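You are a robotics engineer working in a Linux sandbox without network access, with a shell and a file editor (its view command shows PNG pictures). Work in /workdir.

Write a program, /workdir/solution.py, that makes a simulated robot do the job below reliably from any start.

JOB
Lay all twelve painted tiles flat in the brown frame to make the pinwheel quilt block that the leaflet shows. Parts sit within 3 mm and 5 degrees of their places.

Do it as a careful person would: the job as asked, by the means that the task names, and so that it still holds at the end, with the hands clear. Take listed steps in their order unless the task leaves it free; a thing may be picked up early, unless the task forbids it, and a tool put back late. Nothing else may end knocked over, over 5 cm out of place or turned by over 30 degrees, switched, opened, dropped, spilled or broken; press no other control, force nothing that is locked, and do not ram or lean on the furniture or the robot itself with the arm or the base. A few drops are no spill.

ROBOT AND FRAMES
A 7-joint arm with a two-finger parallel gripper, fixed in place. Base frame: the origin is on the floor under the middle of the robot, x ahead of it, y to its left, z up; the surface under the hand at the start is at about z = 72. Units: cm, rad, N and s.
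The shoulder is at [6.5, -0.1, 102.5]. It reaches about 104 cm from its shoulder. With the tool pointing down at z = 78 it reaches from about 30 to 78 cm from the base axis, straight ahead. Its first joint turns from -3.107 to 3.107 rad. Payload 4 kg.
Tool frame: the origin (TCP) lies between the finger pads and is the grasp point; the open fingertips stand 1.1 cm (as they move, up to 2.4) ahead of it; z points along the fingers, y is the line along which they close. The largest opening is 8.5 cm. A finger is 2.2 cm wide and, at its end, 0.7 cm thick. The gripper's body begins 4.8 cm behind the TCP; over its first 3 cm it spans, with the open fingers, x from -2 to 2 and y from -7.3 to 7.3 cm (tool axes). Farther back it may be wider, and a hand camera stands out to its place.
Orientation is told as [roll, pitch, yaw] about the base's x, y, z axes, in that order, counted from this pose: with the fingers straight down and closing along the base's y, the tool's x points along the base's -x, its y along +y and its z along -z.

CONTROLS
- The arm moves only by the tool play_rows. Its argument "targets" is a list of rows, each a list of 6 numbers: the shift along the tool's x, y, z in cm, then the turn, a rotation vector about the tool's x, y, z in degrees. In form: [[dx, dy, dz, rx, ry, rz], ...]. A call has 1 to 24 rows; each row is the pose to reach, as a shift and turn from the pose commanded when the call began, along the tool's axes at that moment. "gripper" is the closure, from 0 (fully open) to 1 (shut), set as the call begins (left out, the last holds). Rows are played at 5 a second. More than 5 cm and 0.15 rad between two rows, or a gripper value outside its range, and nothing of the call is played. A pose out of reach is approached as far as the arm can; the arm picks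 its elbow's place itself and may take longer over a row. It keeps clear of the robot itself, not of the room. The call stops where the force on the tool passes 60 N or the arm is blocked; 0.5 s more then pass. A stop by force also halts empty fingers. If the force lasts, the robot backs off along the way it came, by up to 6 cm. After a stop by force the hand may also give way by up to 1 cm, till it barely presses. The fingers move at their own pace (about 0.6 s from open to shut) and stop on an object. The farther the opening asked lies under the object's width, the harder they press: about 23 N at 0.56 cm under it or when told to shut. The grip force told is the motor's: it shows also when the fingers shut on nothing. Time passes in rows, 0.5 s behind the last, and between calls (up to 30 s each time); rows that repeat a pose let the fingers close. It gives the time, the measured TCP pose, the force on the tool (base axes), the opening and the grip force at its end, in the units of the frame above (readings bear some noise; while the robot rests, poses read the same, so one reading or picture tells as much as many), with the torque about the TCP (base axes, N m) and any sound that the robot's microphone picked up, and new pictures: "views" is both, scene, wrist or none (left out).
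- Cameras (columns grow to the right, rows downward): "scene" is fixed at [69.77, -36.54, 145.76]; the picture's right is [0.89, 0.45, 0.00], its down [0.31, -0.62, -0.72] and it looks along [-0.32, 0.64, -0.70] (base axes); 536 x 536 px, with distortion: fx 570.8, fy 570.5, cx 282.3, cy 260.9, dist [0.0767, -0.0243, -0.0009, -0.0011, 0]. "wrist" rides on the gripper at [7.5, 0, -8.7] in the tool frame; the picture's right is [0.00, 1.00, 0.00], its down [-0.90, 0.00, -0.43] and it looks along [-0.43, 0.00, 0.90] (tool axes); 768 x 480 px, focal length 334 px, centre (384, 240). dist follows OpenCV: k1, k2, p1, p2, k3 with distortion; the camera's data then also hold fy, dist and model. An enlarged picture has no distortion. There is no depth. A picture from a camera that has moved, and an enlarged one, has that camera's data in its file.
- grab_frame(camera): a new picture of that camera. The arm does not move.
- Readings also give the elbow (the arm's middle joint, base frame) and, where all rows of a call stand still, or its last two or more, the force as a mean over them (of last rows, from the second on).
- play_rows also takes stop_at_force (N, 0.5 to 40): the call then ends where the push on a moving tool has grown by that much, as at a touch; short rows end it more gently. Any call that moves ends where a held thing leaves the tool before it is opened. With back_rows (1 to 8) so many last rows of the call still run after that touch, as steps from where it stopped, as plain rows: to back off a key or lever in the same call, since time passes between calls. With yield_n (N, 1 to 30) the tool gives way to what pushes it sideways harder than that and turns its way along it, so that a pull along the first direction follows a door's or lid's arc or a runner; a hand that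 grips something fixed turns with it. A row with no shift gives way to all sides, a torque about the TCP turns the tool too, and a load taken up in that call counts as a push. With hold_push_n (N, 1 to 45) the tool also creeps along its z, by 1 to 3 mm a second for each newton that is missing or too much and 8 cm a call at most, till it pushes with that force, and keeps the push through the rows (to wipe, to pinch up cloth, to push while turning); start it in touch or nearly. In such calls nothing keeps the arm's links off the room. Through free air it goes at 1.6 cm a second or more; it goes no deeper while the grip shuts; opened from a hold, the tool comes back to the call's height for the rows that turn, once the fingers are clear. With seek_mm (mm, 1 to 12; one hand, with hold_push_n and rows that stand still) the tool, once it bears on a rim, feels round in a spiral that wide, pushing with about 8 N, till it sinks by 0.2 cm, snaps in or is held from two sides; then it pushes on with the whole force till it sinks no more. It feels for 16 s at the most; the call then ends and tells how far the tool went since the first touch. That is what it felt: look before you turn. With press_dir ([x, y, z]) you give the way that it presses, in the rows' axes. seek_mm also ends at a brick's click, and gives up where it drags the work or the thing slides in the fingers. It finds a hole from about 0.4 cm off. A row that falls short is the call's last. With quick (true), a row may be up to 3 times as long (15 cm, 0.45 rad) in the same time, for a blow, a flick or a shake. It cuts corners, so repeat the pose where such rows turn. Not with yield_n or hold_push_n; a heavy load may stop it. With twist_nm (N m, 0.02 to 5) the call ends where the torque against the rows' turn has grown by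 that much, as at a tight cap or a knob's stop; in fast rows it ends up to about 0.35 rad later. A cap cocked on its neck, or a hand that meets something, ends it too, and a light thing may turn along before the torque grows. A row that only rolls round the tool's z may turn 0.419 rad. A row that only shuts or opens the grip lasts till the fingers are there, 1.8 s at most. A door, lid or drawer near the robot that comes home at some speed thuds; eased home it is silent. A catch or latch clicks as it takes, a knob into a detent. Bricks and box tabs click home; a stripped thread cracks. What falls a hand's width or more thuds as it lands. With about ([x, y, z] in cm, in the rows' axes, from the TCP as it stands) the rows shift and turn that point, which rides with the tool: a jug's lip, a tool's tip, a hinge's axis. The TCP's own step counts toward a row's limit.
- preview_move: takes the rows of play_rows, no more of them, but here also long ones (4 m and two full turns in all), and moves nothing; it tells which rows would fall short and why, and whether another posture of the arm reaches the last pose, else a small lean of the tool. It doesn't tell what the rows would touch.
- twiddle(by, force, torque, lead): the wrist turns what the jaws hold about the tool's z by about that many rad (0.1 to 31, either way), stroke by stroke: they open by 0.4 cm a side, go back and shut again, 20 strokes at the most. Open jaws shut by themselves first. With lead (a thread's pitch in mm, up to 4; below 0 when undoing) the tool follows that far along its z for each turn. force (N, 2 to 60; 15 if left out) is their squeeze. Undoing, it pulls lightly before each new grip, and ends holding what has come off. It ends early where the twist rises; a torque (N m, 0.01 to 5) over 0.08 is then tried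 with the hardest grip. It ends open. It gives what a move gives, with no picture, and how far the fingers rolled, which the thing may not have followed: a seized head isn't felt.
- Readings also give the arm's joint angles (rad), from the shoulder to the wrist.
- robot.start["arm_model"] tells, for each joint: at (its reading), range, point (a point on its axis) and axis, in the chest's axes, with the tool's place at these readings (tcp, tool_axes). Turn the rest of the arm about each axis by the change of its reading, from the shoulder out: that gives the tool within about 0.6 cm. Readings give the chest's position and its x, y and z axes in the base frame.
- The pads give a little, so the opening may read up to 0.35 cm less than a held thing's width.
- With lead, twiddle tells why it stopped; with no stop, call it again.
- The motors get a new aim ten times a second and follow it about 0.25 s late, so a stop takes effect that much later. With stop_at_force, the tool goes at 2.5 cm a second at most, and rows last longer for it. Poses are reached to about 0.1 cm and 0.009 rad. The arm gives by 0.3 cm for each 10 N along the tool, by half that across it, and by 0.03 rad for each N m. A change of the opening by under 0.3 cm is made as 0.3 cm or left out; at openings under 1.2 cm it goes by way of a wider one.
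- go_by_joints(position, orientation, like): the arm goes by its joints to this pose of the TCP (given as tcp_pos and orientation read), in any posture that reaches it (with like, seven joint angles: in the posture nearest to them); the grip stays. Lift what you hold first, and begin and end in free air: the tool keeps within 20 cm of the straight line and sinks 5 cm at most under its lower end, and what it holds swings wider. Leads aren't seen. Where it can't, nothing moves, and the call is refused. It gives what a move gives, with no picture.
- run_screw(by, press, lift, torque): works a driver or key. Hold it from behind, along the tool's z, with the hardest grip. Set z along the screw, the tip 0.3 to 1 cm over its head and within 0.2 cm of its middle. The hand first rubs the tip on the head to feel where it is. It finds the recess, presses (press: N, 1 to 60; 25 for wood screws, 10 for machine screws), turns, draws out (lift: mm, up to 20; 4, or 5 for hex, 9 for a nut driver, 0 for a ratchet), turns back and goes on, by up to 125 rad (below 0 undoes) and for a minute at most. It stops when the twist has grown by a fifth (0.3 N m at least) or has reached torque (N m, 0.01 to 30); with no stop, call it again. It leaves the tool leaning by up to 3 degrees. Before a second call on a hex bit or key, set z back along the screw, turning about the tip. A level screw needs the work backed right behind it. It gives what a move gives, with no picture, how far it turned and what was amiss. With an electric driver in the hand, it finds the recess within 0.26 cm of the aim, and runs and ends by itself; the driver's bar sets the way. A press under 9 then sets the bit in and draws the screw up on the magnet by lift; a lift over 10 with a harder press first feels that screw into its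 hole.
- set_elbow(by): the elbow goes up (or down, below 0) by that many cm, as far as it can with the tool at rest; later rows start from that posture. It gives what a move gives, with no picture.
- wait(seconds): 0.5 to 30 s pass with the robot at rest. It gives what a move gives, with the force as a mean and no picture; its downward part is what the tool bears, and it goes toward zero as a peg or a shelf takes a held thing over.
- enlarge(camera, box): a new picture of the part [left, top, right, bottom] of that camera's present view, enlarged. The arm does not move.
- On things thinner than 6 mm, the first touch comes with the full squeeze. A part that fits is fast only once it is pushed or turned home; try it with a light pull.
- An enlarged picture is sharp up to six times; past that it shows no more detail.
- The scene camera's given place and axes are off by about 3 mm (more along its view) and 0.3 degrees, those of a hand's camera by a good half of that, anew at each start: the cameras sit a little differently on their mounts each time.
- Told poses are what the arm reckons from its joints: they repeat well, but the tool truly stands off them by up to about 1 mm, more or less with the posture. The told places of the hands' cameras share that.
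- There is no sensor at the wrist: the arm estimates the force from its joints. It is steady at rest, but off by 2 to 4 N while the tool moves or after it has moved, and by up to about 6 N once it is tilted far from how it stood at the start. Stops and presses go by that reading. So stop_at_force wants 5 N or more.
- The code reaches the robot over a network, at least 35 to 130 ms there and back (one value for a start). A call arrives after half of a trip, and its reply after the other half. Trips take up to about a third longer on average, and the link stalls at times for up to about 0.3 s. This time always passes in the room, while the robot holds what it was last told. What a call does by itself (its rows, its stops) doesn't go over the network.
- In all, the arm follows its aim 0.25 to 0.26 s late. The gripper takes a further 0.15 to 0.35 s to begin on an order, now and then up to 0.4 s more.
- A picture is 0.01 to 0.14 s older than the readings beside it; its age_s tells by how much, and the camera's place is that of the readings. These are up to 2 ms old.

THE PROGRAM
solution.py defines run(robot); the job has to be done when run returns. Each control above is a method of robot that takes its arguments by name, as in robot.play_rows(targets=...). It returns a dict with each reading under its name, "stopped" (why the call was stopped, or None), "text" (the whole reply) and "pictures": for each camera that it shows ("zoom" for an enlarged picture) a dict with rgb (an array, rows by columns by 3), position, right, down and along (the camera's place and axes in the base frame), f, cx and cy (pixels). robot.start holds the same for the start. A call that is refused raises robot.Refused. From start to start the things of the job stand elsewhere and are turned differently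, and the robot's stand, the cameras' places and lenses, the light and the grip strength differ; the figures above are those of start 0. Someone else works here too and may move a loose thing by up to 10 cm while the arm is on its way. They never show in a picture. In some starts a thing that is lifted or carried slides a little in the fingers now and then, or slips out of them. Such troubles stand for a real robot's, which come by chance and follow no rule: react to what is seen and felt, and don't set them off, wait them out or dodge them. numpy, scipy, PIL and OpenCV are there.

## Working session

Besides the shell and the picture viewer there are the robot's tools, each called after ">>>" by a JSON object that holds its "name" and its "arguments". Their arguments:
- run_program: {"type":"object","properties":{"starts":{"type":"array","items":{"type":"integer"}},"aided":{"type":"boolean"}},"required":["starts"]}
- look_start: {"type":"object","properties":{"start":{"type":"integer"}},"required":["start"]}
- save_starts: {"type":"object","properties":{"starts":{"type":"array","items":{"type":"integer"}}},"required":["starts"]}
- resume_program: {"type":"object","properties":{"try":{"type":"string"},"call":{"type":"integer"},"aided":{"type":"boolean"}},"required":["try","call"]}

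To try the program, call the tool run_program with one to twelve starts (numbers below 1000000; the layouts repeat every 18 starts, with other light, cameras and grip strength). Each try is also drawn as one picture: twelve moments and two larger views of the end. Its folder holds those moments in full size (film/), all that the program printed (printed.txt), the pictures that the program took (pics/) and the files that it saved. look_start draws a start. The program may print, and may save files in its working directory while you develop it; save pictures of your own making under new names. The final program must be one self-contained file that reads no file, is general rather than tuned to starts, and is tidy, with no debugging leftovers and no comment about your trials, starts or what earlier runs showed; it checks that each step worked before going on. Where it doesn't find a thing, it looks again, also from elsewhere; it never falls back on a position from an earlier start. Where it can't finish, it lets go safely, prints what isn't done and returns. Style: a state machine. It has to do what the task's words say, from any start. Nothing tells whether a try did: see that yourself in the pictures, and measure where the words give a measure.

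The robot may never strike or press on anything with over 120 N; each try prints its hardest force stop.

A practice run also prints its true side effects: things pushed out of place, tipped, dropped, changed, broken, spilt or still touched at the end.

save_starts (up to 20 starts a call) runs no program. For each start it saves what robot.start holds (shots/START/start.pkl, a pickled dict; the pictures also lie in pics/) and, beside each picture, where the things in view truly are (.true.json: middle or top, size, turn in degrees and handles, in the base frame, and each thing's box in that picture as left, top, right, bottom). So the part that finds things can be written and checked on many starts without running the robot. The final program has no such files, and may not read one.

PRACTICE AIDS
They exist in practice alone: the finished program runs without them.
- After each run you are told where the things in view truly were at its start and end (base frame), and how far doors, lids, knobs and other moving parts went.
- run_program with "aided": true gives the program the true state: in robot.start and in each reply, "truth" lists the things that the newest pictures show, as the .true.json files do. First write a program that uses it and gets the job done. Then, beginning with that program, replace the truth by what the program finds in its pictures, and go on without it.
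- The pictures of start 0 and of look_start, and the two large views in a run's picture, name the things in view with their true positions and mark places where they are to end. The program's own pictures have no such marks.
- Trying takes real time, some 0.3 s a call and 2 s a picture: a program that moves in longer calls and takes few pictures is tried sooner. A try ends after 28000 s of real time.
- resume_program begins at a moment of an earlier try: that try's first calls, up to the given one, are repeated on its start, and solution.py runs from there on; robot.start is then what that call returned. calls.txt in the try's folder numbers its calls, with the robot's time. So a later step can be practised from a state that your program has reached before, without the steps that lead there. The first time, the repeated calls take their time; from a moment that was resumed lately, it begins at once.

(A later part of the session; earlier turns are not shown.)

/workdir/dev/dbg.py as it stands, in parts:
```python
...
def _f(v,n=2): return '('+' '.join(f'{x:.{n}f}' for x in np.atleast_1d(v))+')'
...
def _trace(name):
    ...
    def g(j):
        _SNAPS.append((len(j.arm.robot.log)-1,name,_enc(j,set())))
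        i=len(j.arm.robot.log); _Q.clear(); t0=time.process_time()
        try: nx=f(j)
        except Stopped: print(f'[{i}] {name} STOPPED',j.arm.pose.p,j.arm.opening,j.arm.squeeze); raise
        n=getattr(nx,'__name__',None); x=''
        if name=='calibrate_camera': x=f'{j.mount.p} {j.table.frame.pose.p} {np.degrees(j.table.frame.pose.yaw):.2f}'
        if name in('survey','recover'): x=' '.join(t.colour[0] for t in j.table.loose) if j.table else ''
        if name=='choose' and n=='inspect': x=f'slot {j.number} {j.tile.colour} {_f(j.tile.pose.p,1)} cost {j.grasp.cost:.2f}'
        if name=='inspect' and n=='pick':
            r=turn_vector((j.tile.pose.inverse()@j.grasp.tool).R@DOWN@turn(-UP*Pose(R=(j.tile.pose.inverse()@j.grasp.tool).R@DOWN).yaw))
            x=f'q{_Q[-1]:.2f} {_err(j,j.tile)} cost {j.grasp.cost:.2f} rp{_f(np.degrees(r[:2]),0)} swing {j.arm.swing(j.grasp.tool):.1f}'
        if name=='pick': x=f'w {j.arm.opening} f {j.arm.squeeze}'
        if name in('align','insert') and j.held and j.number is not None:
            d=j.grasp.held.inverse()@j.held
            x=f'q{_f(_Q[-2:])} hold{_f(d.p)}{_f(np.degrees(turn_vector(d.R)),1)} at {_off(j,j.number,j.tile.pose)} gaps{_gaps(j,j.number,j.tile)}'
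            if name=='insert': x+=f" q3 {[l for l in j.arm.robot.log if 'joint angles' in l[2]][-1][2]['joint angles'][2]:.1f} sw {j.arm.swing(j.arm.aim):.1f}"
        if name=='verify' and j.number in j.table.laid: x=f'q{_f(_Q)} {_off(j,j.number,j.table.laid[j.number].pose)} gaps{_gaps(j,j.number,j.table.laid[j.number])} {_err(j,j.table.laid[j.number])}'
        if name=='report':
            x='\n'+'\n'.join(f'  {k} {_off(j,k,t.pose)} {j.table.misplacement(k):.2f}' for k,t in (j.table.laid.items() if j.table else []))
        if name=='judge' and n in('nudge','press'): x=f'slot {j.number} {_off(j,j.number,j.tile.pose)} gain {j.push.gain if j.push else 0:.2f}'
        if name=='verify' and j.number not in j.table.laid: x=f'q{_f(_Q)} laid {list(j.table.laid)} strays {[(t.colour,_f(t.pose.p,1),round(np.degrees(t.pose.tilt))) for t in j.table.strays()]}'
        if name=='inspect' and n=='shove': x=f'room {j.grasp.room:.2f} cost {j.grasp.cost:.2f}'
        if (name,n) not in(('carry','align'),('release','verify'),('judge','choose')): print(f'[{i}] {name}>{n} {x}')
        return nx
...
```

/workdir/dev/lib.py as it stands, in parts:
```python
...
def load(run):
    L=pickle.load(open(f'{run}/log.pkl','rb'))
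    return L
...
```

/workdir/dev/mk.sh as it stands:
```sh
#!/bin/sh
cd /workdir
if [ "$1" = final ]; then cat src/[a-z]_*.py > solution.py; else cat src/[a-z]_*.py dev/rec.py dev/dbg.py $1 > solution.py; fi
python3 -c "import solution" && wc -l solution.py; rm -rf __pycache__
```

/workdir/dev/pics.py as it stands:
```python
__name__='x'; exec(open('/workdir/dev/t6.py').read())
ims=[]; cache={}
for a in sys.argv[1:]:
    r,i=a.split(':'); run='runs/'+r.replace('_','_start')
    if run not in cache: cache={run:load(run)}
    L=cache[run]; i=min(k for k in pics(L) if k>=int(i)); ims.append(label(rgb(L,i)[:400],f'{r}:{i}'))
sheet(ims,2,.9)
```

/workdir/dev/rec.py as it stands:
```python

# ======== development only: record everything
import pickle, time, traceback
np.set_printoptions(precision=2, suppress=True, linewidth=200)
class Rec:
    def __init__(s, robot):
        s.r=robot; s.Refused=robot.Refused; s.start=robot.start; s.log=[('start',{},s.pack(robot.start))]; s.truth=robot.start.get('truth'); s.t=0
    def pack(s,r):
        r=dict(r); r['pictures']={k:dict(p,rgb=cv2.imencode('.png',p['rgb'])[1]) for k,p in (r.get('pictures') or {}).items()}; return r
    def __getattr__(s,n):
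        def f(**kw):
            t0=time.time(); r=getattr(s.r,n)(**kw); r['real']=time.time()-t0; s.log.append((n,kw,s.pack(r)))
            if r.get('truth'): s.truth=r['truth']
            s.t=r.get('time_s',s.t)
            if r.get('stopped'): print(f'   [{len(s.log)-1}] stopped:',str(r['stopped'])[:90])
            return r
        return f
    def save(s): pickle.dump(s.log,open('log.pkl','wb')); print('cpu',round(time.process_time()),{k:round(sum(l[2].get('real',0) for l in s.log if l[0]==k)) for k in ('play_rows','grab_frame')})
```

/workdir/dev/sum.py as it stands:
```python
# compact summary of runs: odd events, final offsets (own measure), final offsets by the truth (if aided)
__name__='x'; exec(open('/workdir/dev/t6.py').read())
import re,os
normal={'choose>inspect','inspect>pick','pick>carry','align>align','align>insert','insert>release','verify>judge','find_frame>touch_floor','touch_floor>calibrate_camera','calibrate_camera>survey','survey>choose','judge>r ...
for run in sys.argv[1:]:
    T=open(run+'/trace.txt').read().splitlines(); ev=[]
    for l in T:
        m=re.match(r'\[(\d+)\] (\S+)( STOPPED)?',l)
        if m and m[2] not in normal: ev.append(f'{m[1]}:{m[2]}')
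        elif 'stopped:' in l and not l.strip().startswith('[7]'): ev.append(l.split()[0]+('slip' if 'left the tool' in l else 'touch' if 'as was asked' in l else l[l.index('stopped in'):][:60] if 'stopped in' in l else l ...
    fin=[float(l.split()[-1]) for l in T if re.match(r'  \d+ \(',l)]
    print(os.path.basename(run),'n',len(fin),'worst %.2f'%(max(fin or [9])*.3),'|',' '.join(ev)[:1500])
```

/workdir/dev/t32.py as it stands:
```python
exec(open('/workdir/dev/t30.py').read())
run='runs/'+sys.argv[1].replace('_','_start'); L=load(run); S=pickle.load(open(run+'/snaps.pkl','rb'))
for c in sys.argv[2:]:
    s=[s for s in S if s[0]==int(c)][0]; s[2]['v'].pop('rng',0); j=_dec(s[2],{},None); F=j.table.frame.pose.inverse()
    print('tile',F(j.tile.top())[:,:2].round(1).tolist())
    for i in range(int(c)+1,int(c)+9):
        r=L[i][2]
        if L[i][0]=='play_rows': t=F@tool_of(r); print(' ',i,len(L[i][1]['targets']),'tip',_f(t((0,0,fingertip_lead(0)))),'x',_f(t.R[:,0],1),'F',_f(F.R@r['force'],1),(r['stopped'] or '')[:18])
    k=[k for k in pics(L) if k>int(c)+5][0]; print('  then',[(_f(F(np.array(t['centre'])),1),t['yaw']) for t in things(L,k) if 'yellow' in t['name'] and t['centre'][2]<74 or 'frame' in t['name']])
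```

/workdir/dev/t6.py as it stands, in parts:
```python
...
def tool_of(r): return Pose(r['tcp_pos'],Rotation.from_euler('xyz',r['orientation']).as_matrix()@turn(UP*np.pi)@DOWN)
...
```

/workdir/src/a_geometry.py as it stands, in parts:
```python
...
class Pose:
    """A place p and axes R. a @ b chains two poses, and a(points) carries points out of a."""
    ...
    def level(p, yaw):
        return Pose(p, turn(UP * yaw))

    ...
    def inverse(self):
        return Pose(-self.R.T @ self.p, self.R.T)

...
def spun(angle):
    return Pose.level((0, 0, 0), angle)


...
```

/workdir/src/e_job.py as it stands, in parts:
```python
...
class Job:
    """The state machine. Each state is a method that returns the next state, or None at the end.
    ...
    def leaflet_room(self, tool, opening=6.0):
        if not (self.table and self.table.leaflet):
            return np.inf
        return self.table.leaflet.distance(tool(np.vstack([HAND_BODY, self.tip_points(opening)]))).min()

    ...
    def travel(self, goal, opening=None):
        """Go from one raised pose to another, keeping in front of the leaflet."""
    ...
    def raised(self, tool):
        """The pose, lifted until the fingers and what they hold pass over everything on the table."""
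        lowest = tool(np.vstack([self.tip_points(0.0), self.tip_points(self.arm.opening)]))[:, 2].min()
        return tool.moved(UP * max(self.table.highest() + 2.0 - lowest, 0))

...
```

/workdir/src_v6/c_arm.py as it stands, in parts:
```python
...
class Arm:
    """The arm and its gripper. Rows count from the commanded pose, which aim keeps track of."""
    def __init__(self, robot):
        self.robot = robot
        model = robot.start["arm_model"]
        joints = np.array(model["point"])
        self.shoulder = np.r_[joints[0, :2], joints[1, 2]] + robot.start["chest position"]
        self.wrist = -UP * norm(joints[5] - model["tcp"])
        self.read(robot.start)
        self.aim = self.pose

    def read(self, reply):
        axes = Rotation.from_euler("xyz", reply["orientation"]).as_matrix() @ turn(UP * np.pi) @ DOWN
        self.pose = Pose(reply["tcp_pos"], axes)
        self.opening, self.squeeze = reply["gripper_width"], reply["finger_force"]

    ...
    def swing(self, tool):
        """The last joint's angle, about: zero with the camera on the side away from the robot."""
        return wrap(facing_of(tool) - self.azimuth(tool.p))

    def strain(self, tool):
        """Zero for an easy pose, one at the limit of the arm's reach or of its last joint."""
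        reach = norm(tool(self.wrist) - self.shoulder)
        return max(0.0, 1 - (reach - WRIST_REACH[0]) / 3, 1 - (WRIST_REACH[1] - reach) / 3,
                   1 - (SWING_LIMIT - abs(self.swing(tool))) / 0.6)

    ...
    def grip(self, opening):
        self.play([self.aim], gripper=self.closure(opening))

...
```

View /workdir/dev/v.png

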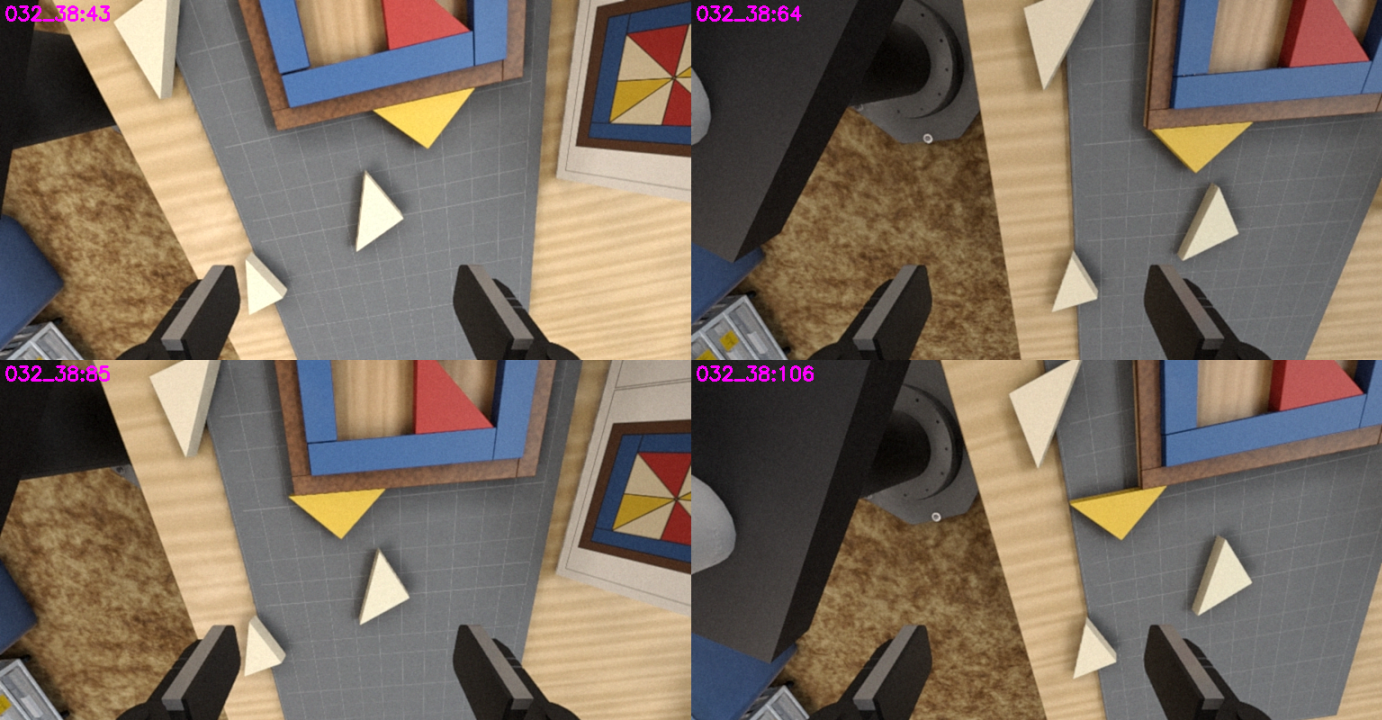

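```bash
cd /workdir && cat > dev/x_ring.py <<'EOF'
import zlib
_carry=Job.carry
def carry(j):
    nx=_carry(j)
    if not hasattr(j,'rng'): j.rng=np.random.default_rng(zlib.crc32(j.arm.robot.start['pictures']['wrist']['rgb'].tobytes())+SEED)
    r=j.rng
    if nx==j.align and j.tries['chaos',j.number]<1 and r.random()<RATE:
        j.tries['chaos',j.number]+=1
        for _ in range(30):
            side=r.choice([0,2,3,0,2,3,1])*np.pi/2; along=r.uniform(-8,8); t=j.tile
            yaw=-np.pi/2+r.normal()*.12 if r.random()<.65 else r.uniform(0,6.3)
            ext=-(spun(yaw)(np.c_[t.outline,0*t.outline[:,0]])[:,0].min())
            p=j.table.frame.pose@spun(side)@Pose.level((10.03+ext+r.uniform(-.6,1.2),along,0),yaw)
            g=j.raised(p@j.held.inverse())
            if j.arm.strain(g)<.9 and j.leaflet_room(g)>1:
                j.travel(g); j.arm.grip(j.tile.width+1.5); print('[0] DROP%d'%j.number,_f(j.table.frame.pose.inverse()(p.p),1))
                return j.recover
    return nx
Job.carry=carry
SEED,RATE=1,.45
EOF
dev/mk.sh dev/x_ring.py
```

```text
1828 solution.py
```

>>> {"name": "run_program", "arguments": {"starts": [0,3,5,6,7,8], "aided": true}}

```text
start 0: the program ran to its end; ended at 850 s after 521 calls; force stops 0; side effects: none; picture: runs/034_start0/film.png
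truly, at the start (base frame, cm): border strip middle [8.7, 63.4, 73.3], turned 46.0 degrees; red triangle tile middle [29.3, 57.2, 73.3], turned -35.0 degrees; cream triangle tile middle [38.6, 11.3, 72.9], turned 158.0 degrees; border strip middle [59.2, 14.4, 73.3], turned 43.0 degrees; yellow triangle tile middle [58.6, 26.8, 73.3], turned 50.0 degrees; cream triangle tile middle [11.9, 53.4, 73.3], turned -125.0 degrees; border strip middle [59.1, 2.8, 73.3], turned -162.0 degrees; red triangle tile middle [53.7, 34.1, 73.3], turned 69.0 degrees; cream triangle tile middle [17.5, 46.1, 73.3], turned -122.0 degrees; border strip middle [1.2, 65.4, 73.3], turned 38.0 degrees; yellow triangle tile middle [19.1, 63.4, 73.3], turned 145.0 degrees; cream triangle tile middle [42.2, 24.6, 73.3], turned -136.0 degrees; block frame middle [36.1, 41.0, 73.3], turned -45.0 degrees; quilt project board middle [34.6, 39.6, 72.3], turned -45.0 degrees
truly, at the end (base frame, cm): border strip middle [42.1, 45.3, 74.1], turned 135.0 degrees; red triangle tile middle [31.8, 41.2, 74.1], turned -135.0 degrees; cream triangle tile middle [36.1, 36.8, 74.1], turned 135.0 degrees; border strip middle [30.0, 36.8, 74.1], turned 135.0 degrees; yellow triangle tile middle [36.2, 45.3, 74.1], turned 135.0 degrees; cream triangle tile middle [40.3, 41.1, 74.1], turned -135.0 degrees; border strip middle [31.8, 47.1, 74.1], turned -135.0 degrees; red triangle tile middle [40.3, 40.9, 74.1], turned 44.0 degrees; cream triangle tile middle [31.8, 41.0, 74.1], turned 45.0 degrees; border strip middle [40.3, 35.0, 74.1], turned -135.0 degrees; yellow triangle tile middle [35.9, 36.7, 74.1], turned -46.0 degrees; cream triangle tile middle [36.0, 45.3, 74.1], turned -45.0 degrees; block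 frame middle [36.1, 41.0, 73.3], turned -45.0 degrees; quilt project board middle [34.6, 39.6, 72.3], turned -45.0 degrees; quilt block leaflet middle [58.5, 57.5, 85.3], turned -38.0 degrees
cpu 148 {'play_rows': 1130, 'grab_frame': 160}
All twelve tiles lie in their places.

start 3: the program ran to its end; ended at 666 s after 485 calls; force stops 0; side effects: none; picture: runs/034_start3/film.png
truly, at the start (base frame, cm): border strip middle [22.8, 56.4, 73.3], turned 46.0 degrees; red triangle tile middle [43.4, 50.1, 73.3], turned -35.0 degrees; cream triangle tile middle [55.6, 15.4, 73.3], turned 155.0 degrees; border strip middle [73.3, 7.3, 73.3], turned 43.0 degrees; yellow triangle tile middle [72.7, 19.8, 73.3], turned 50.0 degrees; cream triangle tile middle [25.4, 48.5, 73.3], turned -98.0 degrees; border strip middle [81.6, 3.3, 73.3], turned -179.0 degrees; red triangle tile middle [81.6, 23.8, 72.8], turned 12.0 degrees; cream triangle tile middle [28.7, 29.4, 73.1], turned 132.0 degrees; border strip middle [20.8, 67.3, 73.3], turned -89.0 degrees; yellow triangle tile middle [38.1, 59.6, 73.3], turned -75.0 degrees; cream triangle tile middle [64.7, 8.4, 73.3], turned -105.0 degrees; quilt project board middle [48.8, 32.5, 72.3], turned -45.0 degrees; block frame middle [50.2, 34.0, 73.3], turned -45.0 degrees
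truly, at the end (base frame, cm): border strip middle [56.2, 38.1, 74.1], turned -45.0 degrees; red triangle tile middle [46.0, 34.1, 74.1], turned -135.0 degrees; cream triangle tile middle [50.1, 29.6, 74.1], turned 134.0 degrees; border strip middle [46.0, 39.9, 74.1], turned 45.0 degrees; yellow triangle tile middle [50.0, 29.6, 74.1], turned -46.0 degrees; cream triangle tile middle [45.9, 33.8, 74.1], turned 45.0 degrees; border strip middle [54.3, 27.9, 74.1], turned -136.0 degrees; red triangle tile middle [54.4, 33.7, 74.1], turned 44.0 degrees; cream triangle tile middle [50.2, 38.1, 74.1], turned -45.0 degrees; border strip middle [44.1, 29.6, 74.1], turned 135.0 degrees; yellow triangle tile middle [50.3, 38.2, 74.1], turned 135.0 degrees; cream triangle tile middle [54.5, 33.9, 74.1], turned -135.0 degrees; block frame middle [50.2, 33.9, 73.3], turned -45.0 degrees; quilt project board middle [48.8, 32.5, 72.3], turned -45.0 degrees; quilt block leaflet middle [70.1, 52.7, 85.3], turned -50.0 degrees
cpu 78 {'play_rows': 1057, 'grab_frame': 142}
All twelve tiles lie in their places.

start 5: the program ran to its end; ended at 849 s after 440 calls; force stops 0; side effects: none; picture: runs/034_start5/film.png
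truly, at the start (base frame, cm): border strip middle [22.8, 63.4, 73.3], turned 46.0 degrees; red triangle tile middle [43.4, 57.2, 73.3], turned -35.0 degrees; cream triangle tile middle [42.4, 25.9, 73.3], turned 112.0 degrees; border strip middle [73.3, 14.4, 73.3], turned 43.0 degrees; yellow triangle tile middle [72.7, 26.8, 73.3], turned 50.0 degrees; cream triangle tile middle [18.2, 49.0, 73.3], turned 75.0 degrees; border strip middle [76.6, 3.7, 73.2], turned 9.0 degrees; red triangle tile middle [61.6, 30.0, 73.3], turned 142.0 degrees; cream triangle tile middle [31.1, 46.9, 73.3], turned 52.0 degrees; border strip middle [20.1, 72.4, 73.3], turned -123.0 degrees; yellow triangle tile middle [33.3, 63.4, 73.3], turned 145.0 degrees; cream triangle tile middle [51.8, 17.7, 73.3], turned 46.0 degrees; quilt project board middle [48.8, 39.6, 72.3], turned -45.0 degrees; block frame middle [50.2, 41.0, 73.3], turned -45.0 degrees
truly, at the end (base frame, cm): border strip middle [44.5, 52.0, 73.9], turned 45.0 degrees; red triangle tile middle [43.4, 57.2, 73.3], turned -35.0 degrees; cream triangle tile middle [42.4, 25.9, 73.3], turned 112.0 degrees; border strip middle [56.3, 45.3, 74.1], turned -45.0 degrees; yellow triangle tile middle [72.7, 26.8, 73.3], turned 50.0 degrees; cream triangle tile middle [18.2, 49.0, 73.3], turned 75.0 degrees; border strip middle [44.3, 36.8, 74.1], turned -45.0 degrees; red triangle tile middle [61.6, 30.0, 73.3], turned 142.0 degrees; cream triangle tile middle [31.1, 46.9, 73.3], turned 52.0 degrees; border strip middle [45.9, 47.0, 74.1], turned -135.0 degrees; yellow triangle tile middle [33.3, 63.4, 73.3], turned 145.0 degrees; cream triangle tile middle [51.8, 17.7, 73.3], turned 46.0 degrees; quilt block leaflet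 middle [63.8, 63.3, 85.3], turned -42.0 degrees; block frame middle [50.2, 41.0, 73.3], turned -45.0 degrees; quilt project board middle [48.8, 39.6, 72.3], turned -45.0 degrees
cpu 250 {'play_rows': 1021, 'grab_frame': 123}
Not done: blue tile 4 is not laid, red tile 5 is not laid, red tile 6 is not laid, yellow tile 7 is not laid, yellow tile 8 is not laid, cream tile 9

start 6: the program ran to its end; ended at 854 s after 510 calls; force stops 0; side effects: none; picture: runs/034_start6/film.png
truly, at the start (base frame, cm): border strip middle [37.4, 38.2, 73.3], turned -86.0 degrees; red triangle tile middle [58.4, 18.7, 73.3], turned 12.0 degrees; cream triangle tile middle [36.8, -18.7, 73.3], turned -69.0 degrees; border strip middle [47.0, -36.7, 73.3], turned -2.0 degrees; yellow triangle tile middle [55.4, -27.5, 73.3], turned 5.0 degrees; cream triangle tile middle [31.3, 27.0, 73.1], turned 90.0 degrees; border strip middle [48.9, -46.3, 73.1], turned -3.0 degrees; red triangle tile middle [53.5, -17.6, 73.3], turned -180.0 degrees; cream triangle tile middle [33.6, -0.1, 73.5], turned -78.0 degrees; border strip middle [46.9, 24.9, 73.3], turned 95.0 degrees; yellow triangle tile middle [56.5, 31.6, 73.3], turned 160.0 degrees; cream triangle tile middle [41.6, -29.8, 73.3], turned -150.0 degrees; block frame middle [49.5, -1.5, 73.3], turned -90.0 degrees; quilt project board middle [47.5, -1.5, 72.3], turned -90.0 degrees; quilt block leaflet middle [76.0, -3.9, 85.3], turned -89.0 degrees
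truly, at the end (base frame, cm): border strip middle [51.1, 5.8, 74.1], turned 179.0 degrees; red triangle tile middle [52.6, -4.6, 74.1], turned -1.0 degrees; cream triangle tile middle [52.8, -4.5, 74.1], turned 179.0 degrees; border strip middle [48.4, -8.6, 74.1], turned -1.0 degrees; yellow triangle tile middle [52.9, 1.5, 74.1], turned 89.0 degrees; cream triangle tile middle [46.7, 1.6, 74.1], turned -1.0 degrees; border strip middle [42.5, 0.0, 74.1], turned -91.0 degrees; red triangle tile middle [46.9, 1.7, 74.1], turned 179.0 degrees; cream triangle tile middle [46.7, -4.5, 74.1], turned 89.0 degrees; border strip middle [57.0, -2.8, 74.1], turned 89.0 degrees; yellow triangle tile middle [46.6, -4.3, 74.1], turned -91.0 degrees; cream triangle tile middle [52.8, 1.6, 74.1], turned -91.0 degrees; block frame middle [49.7, -1.4, 73.3], turned -91.0 degrees; quilt project board middle [47.5, -1.5, 72.3], turned -90.0 degrees; quilt block leaflet middle [76.4, -3.9, 85.3], turned -90.0 degrees
cpu 239 {'play_rows': 1199, 'grab_frame': 144}
All twelve tiles lie in their places.

start 7: the program ran to its end; ended at 921 s after 608 calls; force stops 0; side effects: none; picture: runs/034_start7/film.png
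truly, at the start (base frame, cm): border strip middle [19.3, 59.9, 73.3], turned 46.0 degrees; red triangle tile middle [40.1, 56.1, 73.3], turned -77.0 degrees; cream triangle tile middle [52.5, 7.4, 73.3], turned -169.0 degrees; border strip middle [73.6, 12.5, 73.3], turned -133.0 degrees; yellow triangle tile middle [72.2, 22.3, 73.3], turned -127.0 degrees; cream triangle tile middle [22.3, 49.5, 73.3], turned 30.0 degrees; border strip middle [70.6, -0.3, 73.3], turned 26.0 degrees; red triangle tile middle [64.8, 31.5, 73.3], turned -34.0 degrees; cream triangle tile middle [42.6, 19.5, 73.3], turned -102.0 degrees; border strip middle [13.0, 65.9, 73.3], turned -171.0 degrees; yellow triangle tile middle [35.2, 67.4, 73.3], turned -47.0 degrees; cream triangle tile middle [58.2, 16.8, 73.3], turned -101.0 degrees; block frame middle [46.7, 37.5, 73.3], turned -45.0 degrees; quilt project board middle [45.2, 36.1, 72.3], turned -45.0 degrees; quilt block leaflet middle [67.0, 53.2, 85.3], turned -46.0 degrees
truly, at the end (base frame, cm): border strip middle [42.5, 43.9, 74.1], turned 45.0 degrees; red triangle tile middle [42.5, 38.0, 74.1], turned -135.0 degrees; cream triangle tile middle [51.0, 37.9, 74.1], turned -136.0 degrees; border strip middle [40.6, 33.6, 74.1], turned 135.0 degrees; yellow triangle tile middle [46.5, 33.6, 74.1], turned -45.0 degrees; cream triangle tile middle [46.7, 33.6, 74.1], turned 135.0 degrees; border strip middle [51.0, 31.9, 74.1], turned 45.0 degrees; red triangle tile middle [51.0, 37.7, 74.1], turned 45.0 degrees; cream triangle tile middle [42.4, 37.8, 74.1], turned 45.0 degrees; border strip middle [52.7, 42.0, 74.1], turned 135.0 degrees; yellow triangle tile middle [46.9, 42.1, 74.1], turned 134.0 degrees; cream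 triangle tile middle [46.6, 42.1, 74.1], turned -45.0 degrees; block frame middle [46.7, 37.8, 73.3], turned -45.0 degrees; quilt project board middle [45.2, 36.1, 72.3], turned -45.0 degrees; quilt block leaflet middle [67.4, 53.1, 85.3], turned -46.0 degrees
cpu 130 {'play_rows': 1216, 'grab_frame': 172}
All twelve tiles lie in their places.

start 8: the program ran to its end; ended at 739 s after 523 calls; force stops 0; side effects: none; picture: runs/034_start8/film.png
truly, at the start (base frame, cm): border strip middle [16.7, 56.6, 73.3], turned -135.0 degrees; red triangle tile middle [34.4, 67.5, 73.3], turned -156.0 degrees; cream triangle tile middle [51.7, 17.2, 73.3], turned -8.0 degrees; border strip middle [69.8, 10.8, 73.3], turned 43.0 degrees; yellow triangle tile middle [70.6, 25.4, 73.3], turned 65.0 degrees; cream triangle tile middle [17.5, 48.5, 73.3], turned 36.0 degrees; border strip middle [72.2, 4.9, 73.3], turned -119.0 degrees; red triangle tile middle [82.2, 13.0, 73.3], turned -68.0 degrees; cream triangle tile middle [32.8, 26.5, 73.2], turned 117.0 degrees; border strip middle [9.4, 64.2, 73.2], turned -23.0 degrees; yellow triangle tile middle [23.9, 69.3, 73.3], turned 49.0 degrees; cream triangle tile middle [58.6, 26.0, 73.3], turned -120.0 degrees; quilt project board middle [45.3, 36.1, 72.3], turned -45.0 degrees; block frame middle [46.7, 37.5, 73.3], turned -45.0 degrees
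truly, at the end (base frame, cm): border strip middle [50.9, 31.8, 74.1], turned -137.0 degrees; red triangle tile middle [51.0, 37.7, 74.1], turned 44.0 degrees; cream triangle tile middle [51.7, 17.2, 73.3], turned -8.0 degrees; border strip middle [42.7, 43.9, 74.1], turned 44.0 degrees; yellow triangle tile middle [31.5, 39.3, 73.3], turned -1.0 degrees; cream triangle tile middle [17.5, 48.5, 73.3], turned 36.0 degrees; border strip middle [52.9, 41.9, 74.1], turned -46.0 degrees; red triangle tile middle [42.5, 38.0, 74.1], turned -136.0 degrees; cream triangle tile middle [32.8, 26.4, 73.2], turned 118.0 degrees; border strip middle [40.7, 33.7, 74.1], turned 134.0 degrees; yellow triangle tile middle [47.1, 42.1, 74.1], turned 134.0 degrees; cream triangle tile middle [58.6, 26.0, 73.3], turned -120.0 degrees; quilt project board middle [45.3, 36.1, 72.3], turned -45.0 degrees; block frame middle [46.8, 37.8, 73.3], turned -46.0 degrees
cpu 83 {'play_rows': 1055, 'grab_frame': 115}
Not done: yellow tile 8 is not laid, cream tile 9 is not laid, cream tile 10 is not laid, cream tile 11 is not laid, cream tile 12 is not laid
```

```bash
cd /workdir; python3 dev/sum.py runs/034_* | cut -c1-900; echo; grep -A26 DROP3 runs/034_start5/trace.txt | cut -c1-150; echo; grep -A22 DROP7 runs/034_start8/trace.txt | cut -c1-150; tail -22 runs/034_start8/trace.txt | head -14 | cut -c1-150
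```

```text
034_start0 n 12 worst 0.14 | 0:DROP0 40:recover>verify 0:DROP1 82:recover>verify 136:inspect>shove 140:shove>verify 0:DROP3 166:recover>verify 0:DROP4 210:recover>verify 241:inspect>shove 245:shove>verify [264]touch 263:pick>choose 274:carry>set_aside 274:set_aside>verify 0:DROP5 297:recover>verify 305:inspect>shove 309:shove>verify 323:inspect>shove 327:shove>verify 0:DROP11 491:recover>verify
034_start3 n 12 worst 0.13 | 152:carry>set_aside 152:set_aside>verify [240]slip 240:carry 241:recover>verify 0:DROP8 260:recover>verify 0:DROP9 302:recover>verify [317]slip 314:pick 318:recover>verify 0:DROP11 384:recover>verify 392:inspect>shove [399]touch 396:shove>verify 409:inspect>shove 413:shove>verify [435]slip 435:carry 436:recover>verify 452:carry>set_aside 452:set_aside>verify
034_start5 n 3 worst 0.10 | 0:DROP0 40:recover>verify 48:inspect>choose 124:choose>topple [129]touch 124:topple>verify 139:choose>topple [143]touch 139:topple>verify 152:choose>topple [156]touch 152:topple>verify 165:choose>topple 165:topple>verify 180:choose>topple [184]touch 180:topple>verify 193:choose>topple [198]touch 193:topple>verify 208:choose>topple [213]touch 208:topple>verify 223:judge>nudge 223:nudge>verify 234:choose>topple [238]touch 234:topple>verify 247:choose>topple 247:topple>verify 262:choose>topple [266]touch 262:topple>verify 275:choose>topple [279]touch 275:topple>verify 288:choose>topple [293]touch 288:topple>verify 303:judge>nudge 303:nudge>verify 314:inspect>shove [322]touch 320:shove>verify 335:choose>topple [339]touch 335:topple>verify 348:choose>topple 348:topple>choose 351:inspect>choose 358:choose>topple 358:topple>verify 373:choose>topple [378]touch 373:top
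034_start6 n 12 worst 0.13 | 0:DROP2 89:recover>verify [115]touch 114:insert>align 132:inspect>shove 136:shove>verify 0:DROP5 209:recover>verify 217:inspect>shove 221:shove>verify 234:inspect>shove 238:shove>verify 0:DROP7 311:recover>verify 319:inspect>shove 323:shove>verify 0:DROP8 371:recover>verify [418]touch 0:DROP10 438:recover>verify 477:carry>set_aside 477:set_aside>verify
034_start7 n 12 worst 0.12 | 0:DROP2 86:recover>verify 94:choose>topple 94:topple>verify 0:DROP3 143:recover>verify 220:inspect>choose 0:DROP6 242:recover>verify [258]slip 255:pick 259:recover>verify 291:inspect>shove 295:shove>verify 316:carry>set_aside 316:set_aside>verify 0:DROP7 339:recover>verify 347:inspect>shove 351:shove>verify 364:inspect>shove 368:shove>verify 391:carry>set_aside 391:set_aside>verify 402:inspect>choose 0:DROP8 439:recover>verify 516:inspect>shove 520:shove>verify 0:DROP11 544:recover>verify 552:inspect>shove 556:shove>verify 569:inspect>shove 573:shove>verify
034_start8 n 7 worst 0.14 | 0:DROP0 40:recover>verify 167:inspect>shove 171:shove>choose 188:carry>set_aside 188:set_aside>verify [214]slip 213:insert>recover 216:recover>verify 224:judge>nudge 224:nudge>verify 235:judge>nudge 235:nudge>verify 0:DROP6 257:recover>verify 0:DROP7 299:recover>verify 307:inspect>shove [315]touch 311:shove>verify 325:inspect>shove 329:shove>verify 342:inspect>shove 346:shove 355:recover 358:recover 361:recover 364:recover 367:recover 370:recover 373:recover 376:recover 379:recover 382:recover 385:recover 388:recover 391:recover 394:recover 397:recover 400:recover 403:recover 406:recover 409:recover 412:recover 415:recover 418:recover 421:recover 424:recover 427:recover 430:recover 433:recover 436:recover 439:recover 442:recover 445:recover 448:recover 451:recover 454:recover 457:recover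 460:recover 463:recover 466:recover 469:recover 472:recover 475:recover 4


[0] DROP7 (-4.4 -12.6 0.0)
[299] recover>verify c y c c c
[303] verify>judge q(1.00 0.99 0.93 0.98 1.00 1.00 0.99 0.99 0.96 0.71 0.95 1.00 1.00) laid [0, 1, 2, 3, 4, 5, 6] strays []
[307] choose>inspect slot 7 yellow (35.3 31.5 74.7) cost 16.96
[307] inspect>shove room -0.36 cost 18.78
   [315] stopped: stopped in row 7: the force on the tool changed by as much as was asked; the commanded pos
[311] shove>verify 
[321] verify>judge q(1.00 1.00 0.97 0.91 0.99 0.99 0.98 0.99 0.99 0.50 0.50 0.66 0.70 0.12 0.45 0.47 0.67) laid [0, 1, 2, 3, 4, 5, 6] strays []
[325] choose>inspect slot 7 yellow (33.9 33.0 74.0) cost 17.04
[325] inspect>shove room -0.24 cost 14.89
[329] shove>verify 
[338] verify>judge q(0.79 0.79 1.00 0.86 0.91 0.99 1.00 0.95 0.98 0.98 0.37 0.44 0.23 0.52) laid [0, 1, 2, 3, 4, 5, 6] strays []
[342] choose>inspect slot 7 yellow (30.8 37.0 74.7) cost 0.18
[342] inspect>shove room -0.21 cost 15.15
[346] shove STOPPED [32.49 34.43 79.83] 8.51 0.0
[355] recover STOPPED [32.45 34.43 80.04] 8.51 0.1
[358] recover STOPPED [32.3  34.36 80.15] 8.51 0.1
[361] recover STOPPED [32.34 34.37 80.37] 8.51 0.0
[364] recover STOPPED [32.22 34.41 80.47] 8.51 0.0
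[367] recover STOPPED [32.19 34.32 80.56] 8.51 0.1
[370] recover STOPPED [32.09 34.39 80.66] 8.51 0.1
[373] recover STOPPED [32.08 34.39 80.78] 8.51 0.1
[376] recover STOPPED [32.06 34.29 80.86] 8.51 0.1
[490] recover STOPPED [30.59 33.28 88.46] 8.51 0.1
[493] recover STOPPED [30.4  33.25 89.06] 8.51 0.0
[496] recover STOPPED [30.3  33.2  89.55] 8.51 0.0
[499] recover STOPPED [30.2  33.17 90.01] 8.51 0.1
[502] recover STOPPED [30.16 33.09 90.46] 8.51 0.0
[505] recover STOPPED [30.02 33.04 90.88] 8.51 0.0
[508] recover STOPPED [29.86 32.99 91.33] 8.51 0.0
[511] recover STOPPED [29.83 32.92 91.63] 8.51 0.0
[514] recover STOPPED [29.7  32.84 91.94] 8.51 0.2
[517] recover STOPPED [29.58 32.84 92.33] 8.51 0.1
[520] recover STOPPED [29.54 32.74 92.73] 8.51 0.0
[523] recover>give_up c c c c
[523] give_up>report 
Not done: yellow tile 8 is not laid, cream tile 9 is not laid, cream tile 10 is not laid, cream tile 11 is not laid, cream tile 12 is not laid
```

```bash
cd /workdir && cat > dev/t33.py <<'EOF'
exec(open('/workdir/dev/t30.py').read())
run='runs/'+sys.argv[1].replace('_','_start'); L=load(run)
for i in map(int,sys.argv[2:]):
    r=L[i][2]
    if 'tcp_pos' in r: print(i,len(L[i][1].get('targets',[])),_f(r['tcp_pos'],1),_f(r['joint angles'],2),'elb',_f(r['elbow'],0),r['stopped'] and r['stopped'][:60])
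print(L[int(sys.argv[-1])][2]['text'][:700])
print(L[0][2]['arm_model']['range'])
EOF
python3 dev/t33.py 034_8 20 100 200 300 307 316 334 342 344 346 347 348 349 350 351 352 353 355 356 357 520 354; python3 dev/pics.py 034_5:121 034_5:126 034_5:133 034_5:141 034_5:154 034_5:312
```

```text
300 2 (34.7 31.7 79.9) (0.59 0.66 -0.35 1.89 0.35 0.65 1.36) elb (28 14 136) None
307 3 (42.1 34.7 85.0) (0.54 0.69 -0.37 1.58 0.29 0.92 1.40) elb (29 13 135) None
316 2 (37.1 30.2 75.5) (1.07 0.76 0.45 1.92 -0.56 0.59 -1.03) elb (20 25 133) None
334 6 (33.2 33.8 79.3) (0.81 0.57 -0.14 2.24 -1.40 -0.12 -0.28) elb (22 16 138) None
342 10 (33.8 43.9 85.0) (0.55 0.87 -0.84 1.50 -2.44 -1.09 0.78) elb (34 16 130) None
344 4 (28.7 37.4 79.4) (0.92 0.70 -0.45 1.95 -2.19 -0.74 0.26) elb (23 21 135) None
346 2 (28.7 37.4 79.4) (0.92 0.70 -0.45 1.95 -2.19 -0.74 0.26) elb (23 21 135) None
347 24 (33.8 33.6 79.8) (0.35 0.73 -0.81 2.21 -1.55 -0.56 2.95) elb (32 9 134) None
348 2 (34.0 33.3 79.7) (0.34 0.73 -0.80 2.21 -1.52 -0.54 3.06) elb (32 8 134) None
349 12 (34.0 33.4 75.2) (0.38 0.86 -0.75 2.23 -1.26 -0.59 2.83) elb (36 11 130) None
350 10 (32.7 34.6 75.2) (0.43 0.86 -0.76 2.22 -1.28 -0.61 2.81) elb (35 12 130) None
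351 2 (33.0 34.5 75.2) (0.42 0.86 -0.75 2.22 -1.28 -0.61 2.81) elb (35 12 130) None
352 6 (32.9 34.6 79.3) (0.40 0.74 -0.78 2.21 -1.51 -0.55 3.00) elb (32 10 134) None
353 2 (32.9 34.6 79.2) (0.40 0.74 -0.78 2.21 -1.51 -0.56 3.00) elb (32 10 134) None
355 2 (32.5 34.4 79.8) (0.29 0.82 -0.99 2.20 -1.55 -0.72 3.06) elb (36 8 131) None
356 2 (32.5 34.4 79.8) (0.29 0.82 -0.99 2.20 -1.55 -0.72 3.06) elb (36 8 131) None
357 5 (32.5 34.4 80.0) (0.27 0.85 -1.04 2.20 -1.55 -0.77 3.07) elb (36 7 131) None
520 2 (29.6 32.8 92.3) (0.31 1.44 -2.12 1.90 -1.80 -2.06 3.06) elb (46 11 108) None
354 5 (32.5 34.4 79.8) (0.29 0.82 -0.99 2.20 -1.55 -0.72 3.06) elb (36 8 131) None
time_s: 574.8
tcp_pos: [32.49, 34.43, 79.83]
orientation: [0.335, 0.0, -0.808]
force: [-1.1, 1.0, -0.2]
wrist_torque: [-0.17, -0.01, -0.03]
gripper_width: 8.51
finger_force: 0.0
joint angles: [0.288, 0.824, -0.99, 2.197, -1.548, -0.724, 3.06]
elbow: [35.51, 7.88, 131.4]
out of reach, approached as far as the arm can: row 1 (row 1: joint 7 at its end (1 is at the shoulder); short by 2.9 cm and 0.07 rad)
joints allow a turn about the tool's z of: [6.109, 0.0]
chest position: [-0.0, -0.0, 102.48]
chest axes: [[1.0, 0.0, 0.0], [0.0, 1.0, 0.0], [0.0, 0.0, 1.0]]
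[[-3.05433, 3.05433], [-2.19911, 2.19911], [-3.05433, 3.05433], [0.03491, 2.53073], [-3.05433, 3.05433], [-2.04204, 2.04204], [-3.05433, 3.05433]]
```

View /workdir/dev/v.png

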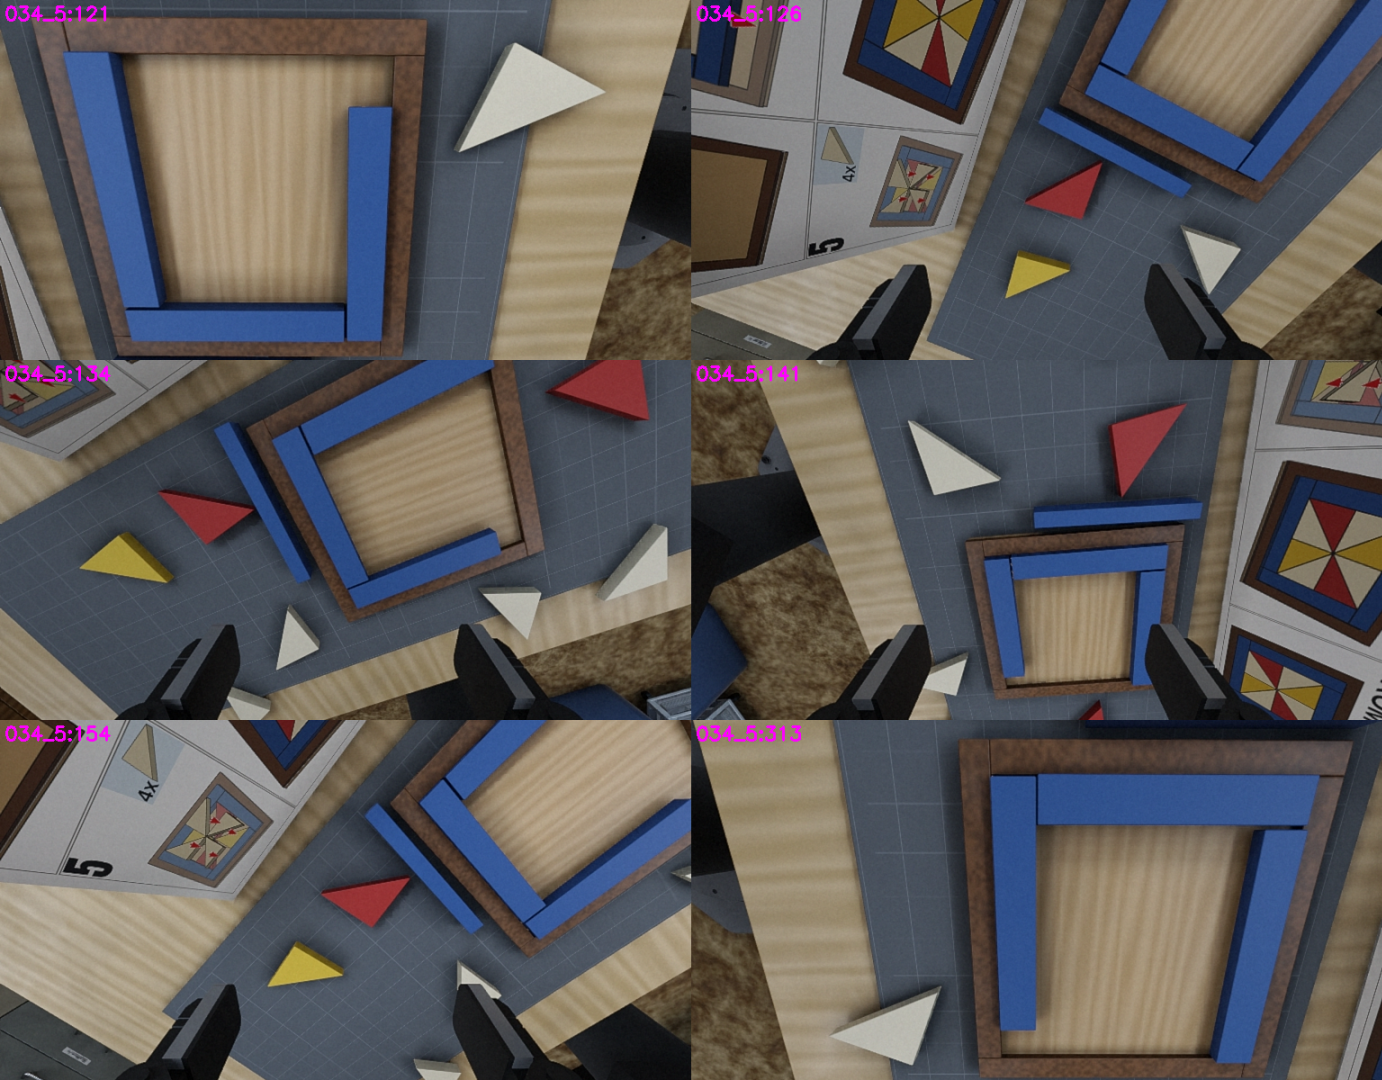

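```bash
cd /workdir && cat > dev/t34.py <<'EOF'
exec(open('/workdir/dev/t30.py').read())
class R0: pass
out=[]
for run in sys.argv[1:]:
    if not os.path.exists(run+'/log.pkl'): continue
    L=load(run)
    if len(L)<200 or 'arm_model' not in L[0][2]: continue
    r=R0(); r.start=L[0][2]; a=Arm(r); X=np.array([(*l[2]['joint angles'],a.swing(tool_of(l[2])),i) for i,l in enumerate(L) if i>2 and 'joint angles' in l[2]])
    d=np.abs(X[:,6]-X[:,7]); k=np.abs(X[:,4]).argmax()
    out.append((d.max(),'%s q3 %.1f q5 %.1f@%d q6min %.2f q7 %.2f dq7 %.2f'%(run[5:].replace('start',''),np.abs(X[:,2]).max(),X[k,4],X[k,8],X[:,5].min(),np.abs(X[:,6]).max(),d.max())))
out.sort(reverse=True); print(len(out)); print(*[o[1] for o in out[:22]],sep='\n'); print(out[len(out)//2][1])
m=L[0][2]['arm_model']; print(np.array(m['point']),m['tcp'])
EOF
python3 dev/t34.py runs/01[4-9]_* runs/02*_* runs/03*_*; sed -n '/^\[124\]/,/^\[180\]/p' runs/034_start5/trace.txt | cut -c1-140; python3 dev/t32.py 034_5 123 138 | cut -c1-150
```

```text
51
034_8 q3 2.1 q5 -2.4@342 q6min -2.06 q7 3.07 dq7 2.60
015_6 q3 1.1 q5 1.3@278 q6min 0.17 q7 2.32 dq7 1.64
019_15 q3 1.4 q5 1.5@595 q6min 0.23 q7 2.24 dq7 1.60
018_11 q3 0.9 q5 1.4@345 q6min 0.32 q7 1.91 dq7 1.58
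021_11 q3 1.1 q5 1.4@601 q6min 0.15 q7 2.14 dq7 1.55
014_13 q3 1.0 q5 1.4@280 q6min 0.31 q7 2.04 dq7 1.53
028_14 q3 1.1 q5 1.3@416 q6min -0.15 q7 2.37 dq7 1.44
034_7 q3 1.0 q5 1.3@369 q6min -0.29 q7 2.24 dq7 1.30
015_1 q3 1.6 q5 1.3@229 q6min 0.42 q7 2.00 dq7 1.23
028_15 q3 1.2 q5 1.2@254 q6min -0.22 q7 2.38 dq7 1.21
024_12 q3 1.0 q5 1.3@359 q6min -0.20 q7 2.35 dq7 1.19
021_1 q3 1.6 q5 1.4@340 q6min 0.31 q7 2.10 dq7 1.18
015_2 q3 0.9 q5 1.1@312 q6min -0.12 q7 2.40 dq7 1.17
017_1 q3 1.6 q5 1.2@92 q6min 0.36 q7 2.64 dq7 1.15
032_38 q3 1.3 q5 1.2@185 q6min -0.06 q7 2.35 dq7 1.13
023_1 q3 1.4 q5 1.2@42 q6min 0.22 q7 2.29 dq7 1.12
018_6 q3 1.2 q5 1.1@268 q6min 0.10 q7 2.94 dq7 1.11
034_6 q3 1.2 q5 1.3@325 q6min 0.16 q7 2.33 dq7 1.11
018_2 q3 1.1 q5 1.1@259 q6min -0.12 q7 2.39 dq7 0.95
024_2 q3 1.0 q5 1.0@317 q6min -0.04 q7 2.31 dq7 0.93
028_13 q3 1.3 q5 1.0@501 q6min -0.06 q7 2.24 dq7 0.92
034_0 q3 1.2 q5 1.1@461 q6min 0.14 q7 2.46 dq7 0.91
021_13 q3 1.3 q5 1.0@422 q6min 0.21 q7 2.30 dq7 0.84
[[  6.     0.   -12.84]
 [  5.76  -0.48   0.  ]
 [ 12.3   -4.44  19.61]
 [ 18.82  -7.3   39.42]
 [ 36.02   4.24  37.04]
 [ 44.91   9.86  35.73]
 [ 44.9    9.88  18.98]] [44.9, 9.89, 4.78]
[124] choose>topple 
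   [129] stopped: stopped in row 3: the force on the tool changed by as much as was asked; the commanded pos
[124] topple>verify 
[135] verify>judge q(0.94 0.99 0.98 1.00 1.00 0.44 0.62 0.35 0.77 1.00 0.87 0.76 0.87 0.73) laid [0, 1, 2] strays []
[139] choose>topple 
   [143] stopped: stopped in row 7: the force on the tool changed by as much as was asked; the commanded pos
[139] topple>verify 
[148] verify>judge q(0.90 0.99 0.99 1.00 1.00 0.30 0.82 0.60 0.79 0.93 0.24 0.34) laid [0, 1, 2] strays []
[152] choose>topple 
   [156] stopped: stopped in row 7: the force on the tool changed by as much as was asked; the commanded pos
[152] topple>verify 
[161] verify>judge q(0.99 0.99 1.00 1.00 1.00 0.56 0.62 0.30 0.62 0.27 0.61) laid [0, 1, 2] strays []
[165] choose>topple 
[165] topple>verify 
[176] verify>judge q(0.94 1.00 0.99 1.00 1.00 0.37 0.90 0.45 0.80 0.97) laid [0, 1, 2] strays []
[180] choose>topple 
tile [[6.0, -6.1], [-8.3, -6.1], [-8.3, -8.4], [6.0, -8.4]]
  124 2 tip (-1.28 5.99 14.91) x (1.0 0.0 -0.0) F (-0.9 -1.9 1.3) 
  125 5 tip (-15.20 8.00 16.03) x (0.9 0.4 0.0) F (1.6 -0.3 -0.1) 
  127 21 tip (-8.98 3.49 3.13) x (-1.0 0.0 0.0) F (0.8 -0.1 0.6) 
  128 7 tip (-8.91 3.54 0.70) x (-1.0 0.0 0.0) F (-1.0 -0.4 5.0) 
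  129 13 tip (-9.13 3.51 0.71) x (-1.0 0.0 -0.0) F (-1.1 0.1 2.1) stopped in row 3: 
  130 2 tip (-8.95 3.56 0.70) x (-1.0 0.0 0.0) F (-1.5 -1.8 3.4) 
  131 4 tip (-8.84 3.48 2.90) x (-1.0 0.0 -0.0) F (1.2 -1.1 -0.7) 
  then [('(26.0 5.8 -0.8)', 50.0), ('(-27.7 3.8 -0.8)', 145.0), ('(0.0 -0.0 -0.8)', -45.0)]
tile [[-11.9, -3.7], [-11.5, 10.7], [-10.7, 10.6], [-11.0, -3.7]]
  139 2 tip (-5.94 1.24 14.76) x (0.4 0.9 -0.0) F (-1.3 0.6 0.9) 
  140 15 tip (-11.11 -3.34 15.58) x (-1.0 0.1 0.0) F (2.3 1.4 1.6) 
  142 5 tip (-9.04 3.65 2.77) x (-1.0 0.0 0.0) F (-1.1 -0.2 0.3) 
  143 7 tip (-9.09 3.61 0.71) x (-1.0 0.0 0.0) F (-1.2 0.1 2.0) stopped in row 7: 
  144 4 tip (-9.14 3.67 2.82) x (-1.0 0.0 0.0) F (-0.4 -0.9 -0.6) 
  145 2 tip (-9.14 3.66 2.79) x (-1.0 0.0 0.0) F (-0.4 -0.9 -0.6) 
  146 18 tip (-7.51 -2.04 15.62) x (0.7 0.7 -0.0) F (1.1 0.9 0.4) 
  then [('(26.0 5.8 -0.8)', 50.0), ('(-27.7 3.8 -0.8)', 145.0), ('(0.1 -0.1 -0.8)', -45.0)]
```

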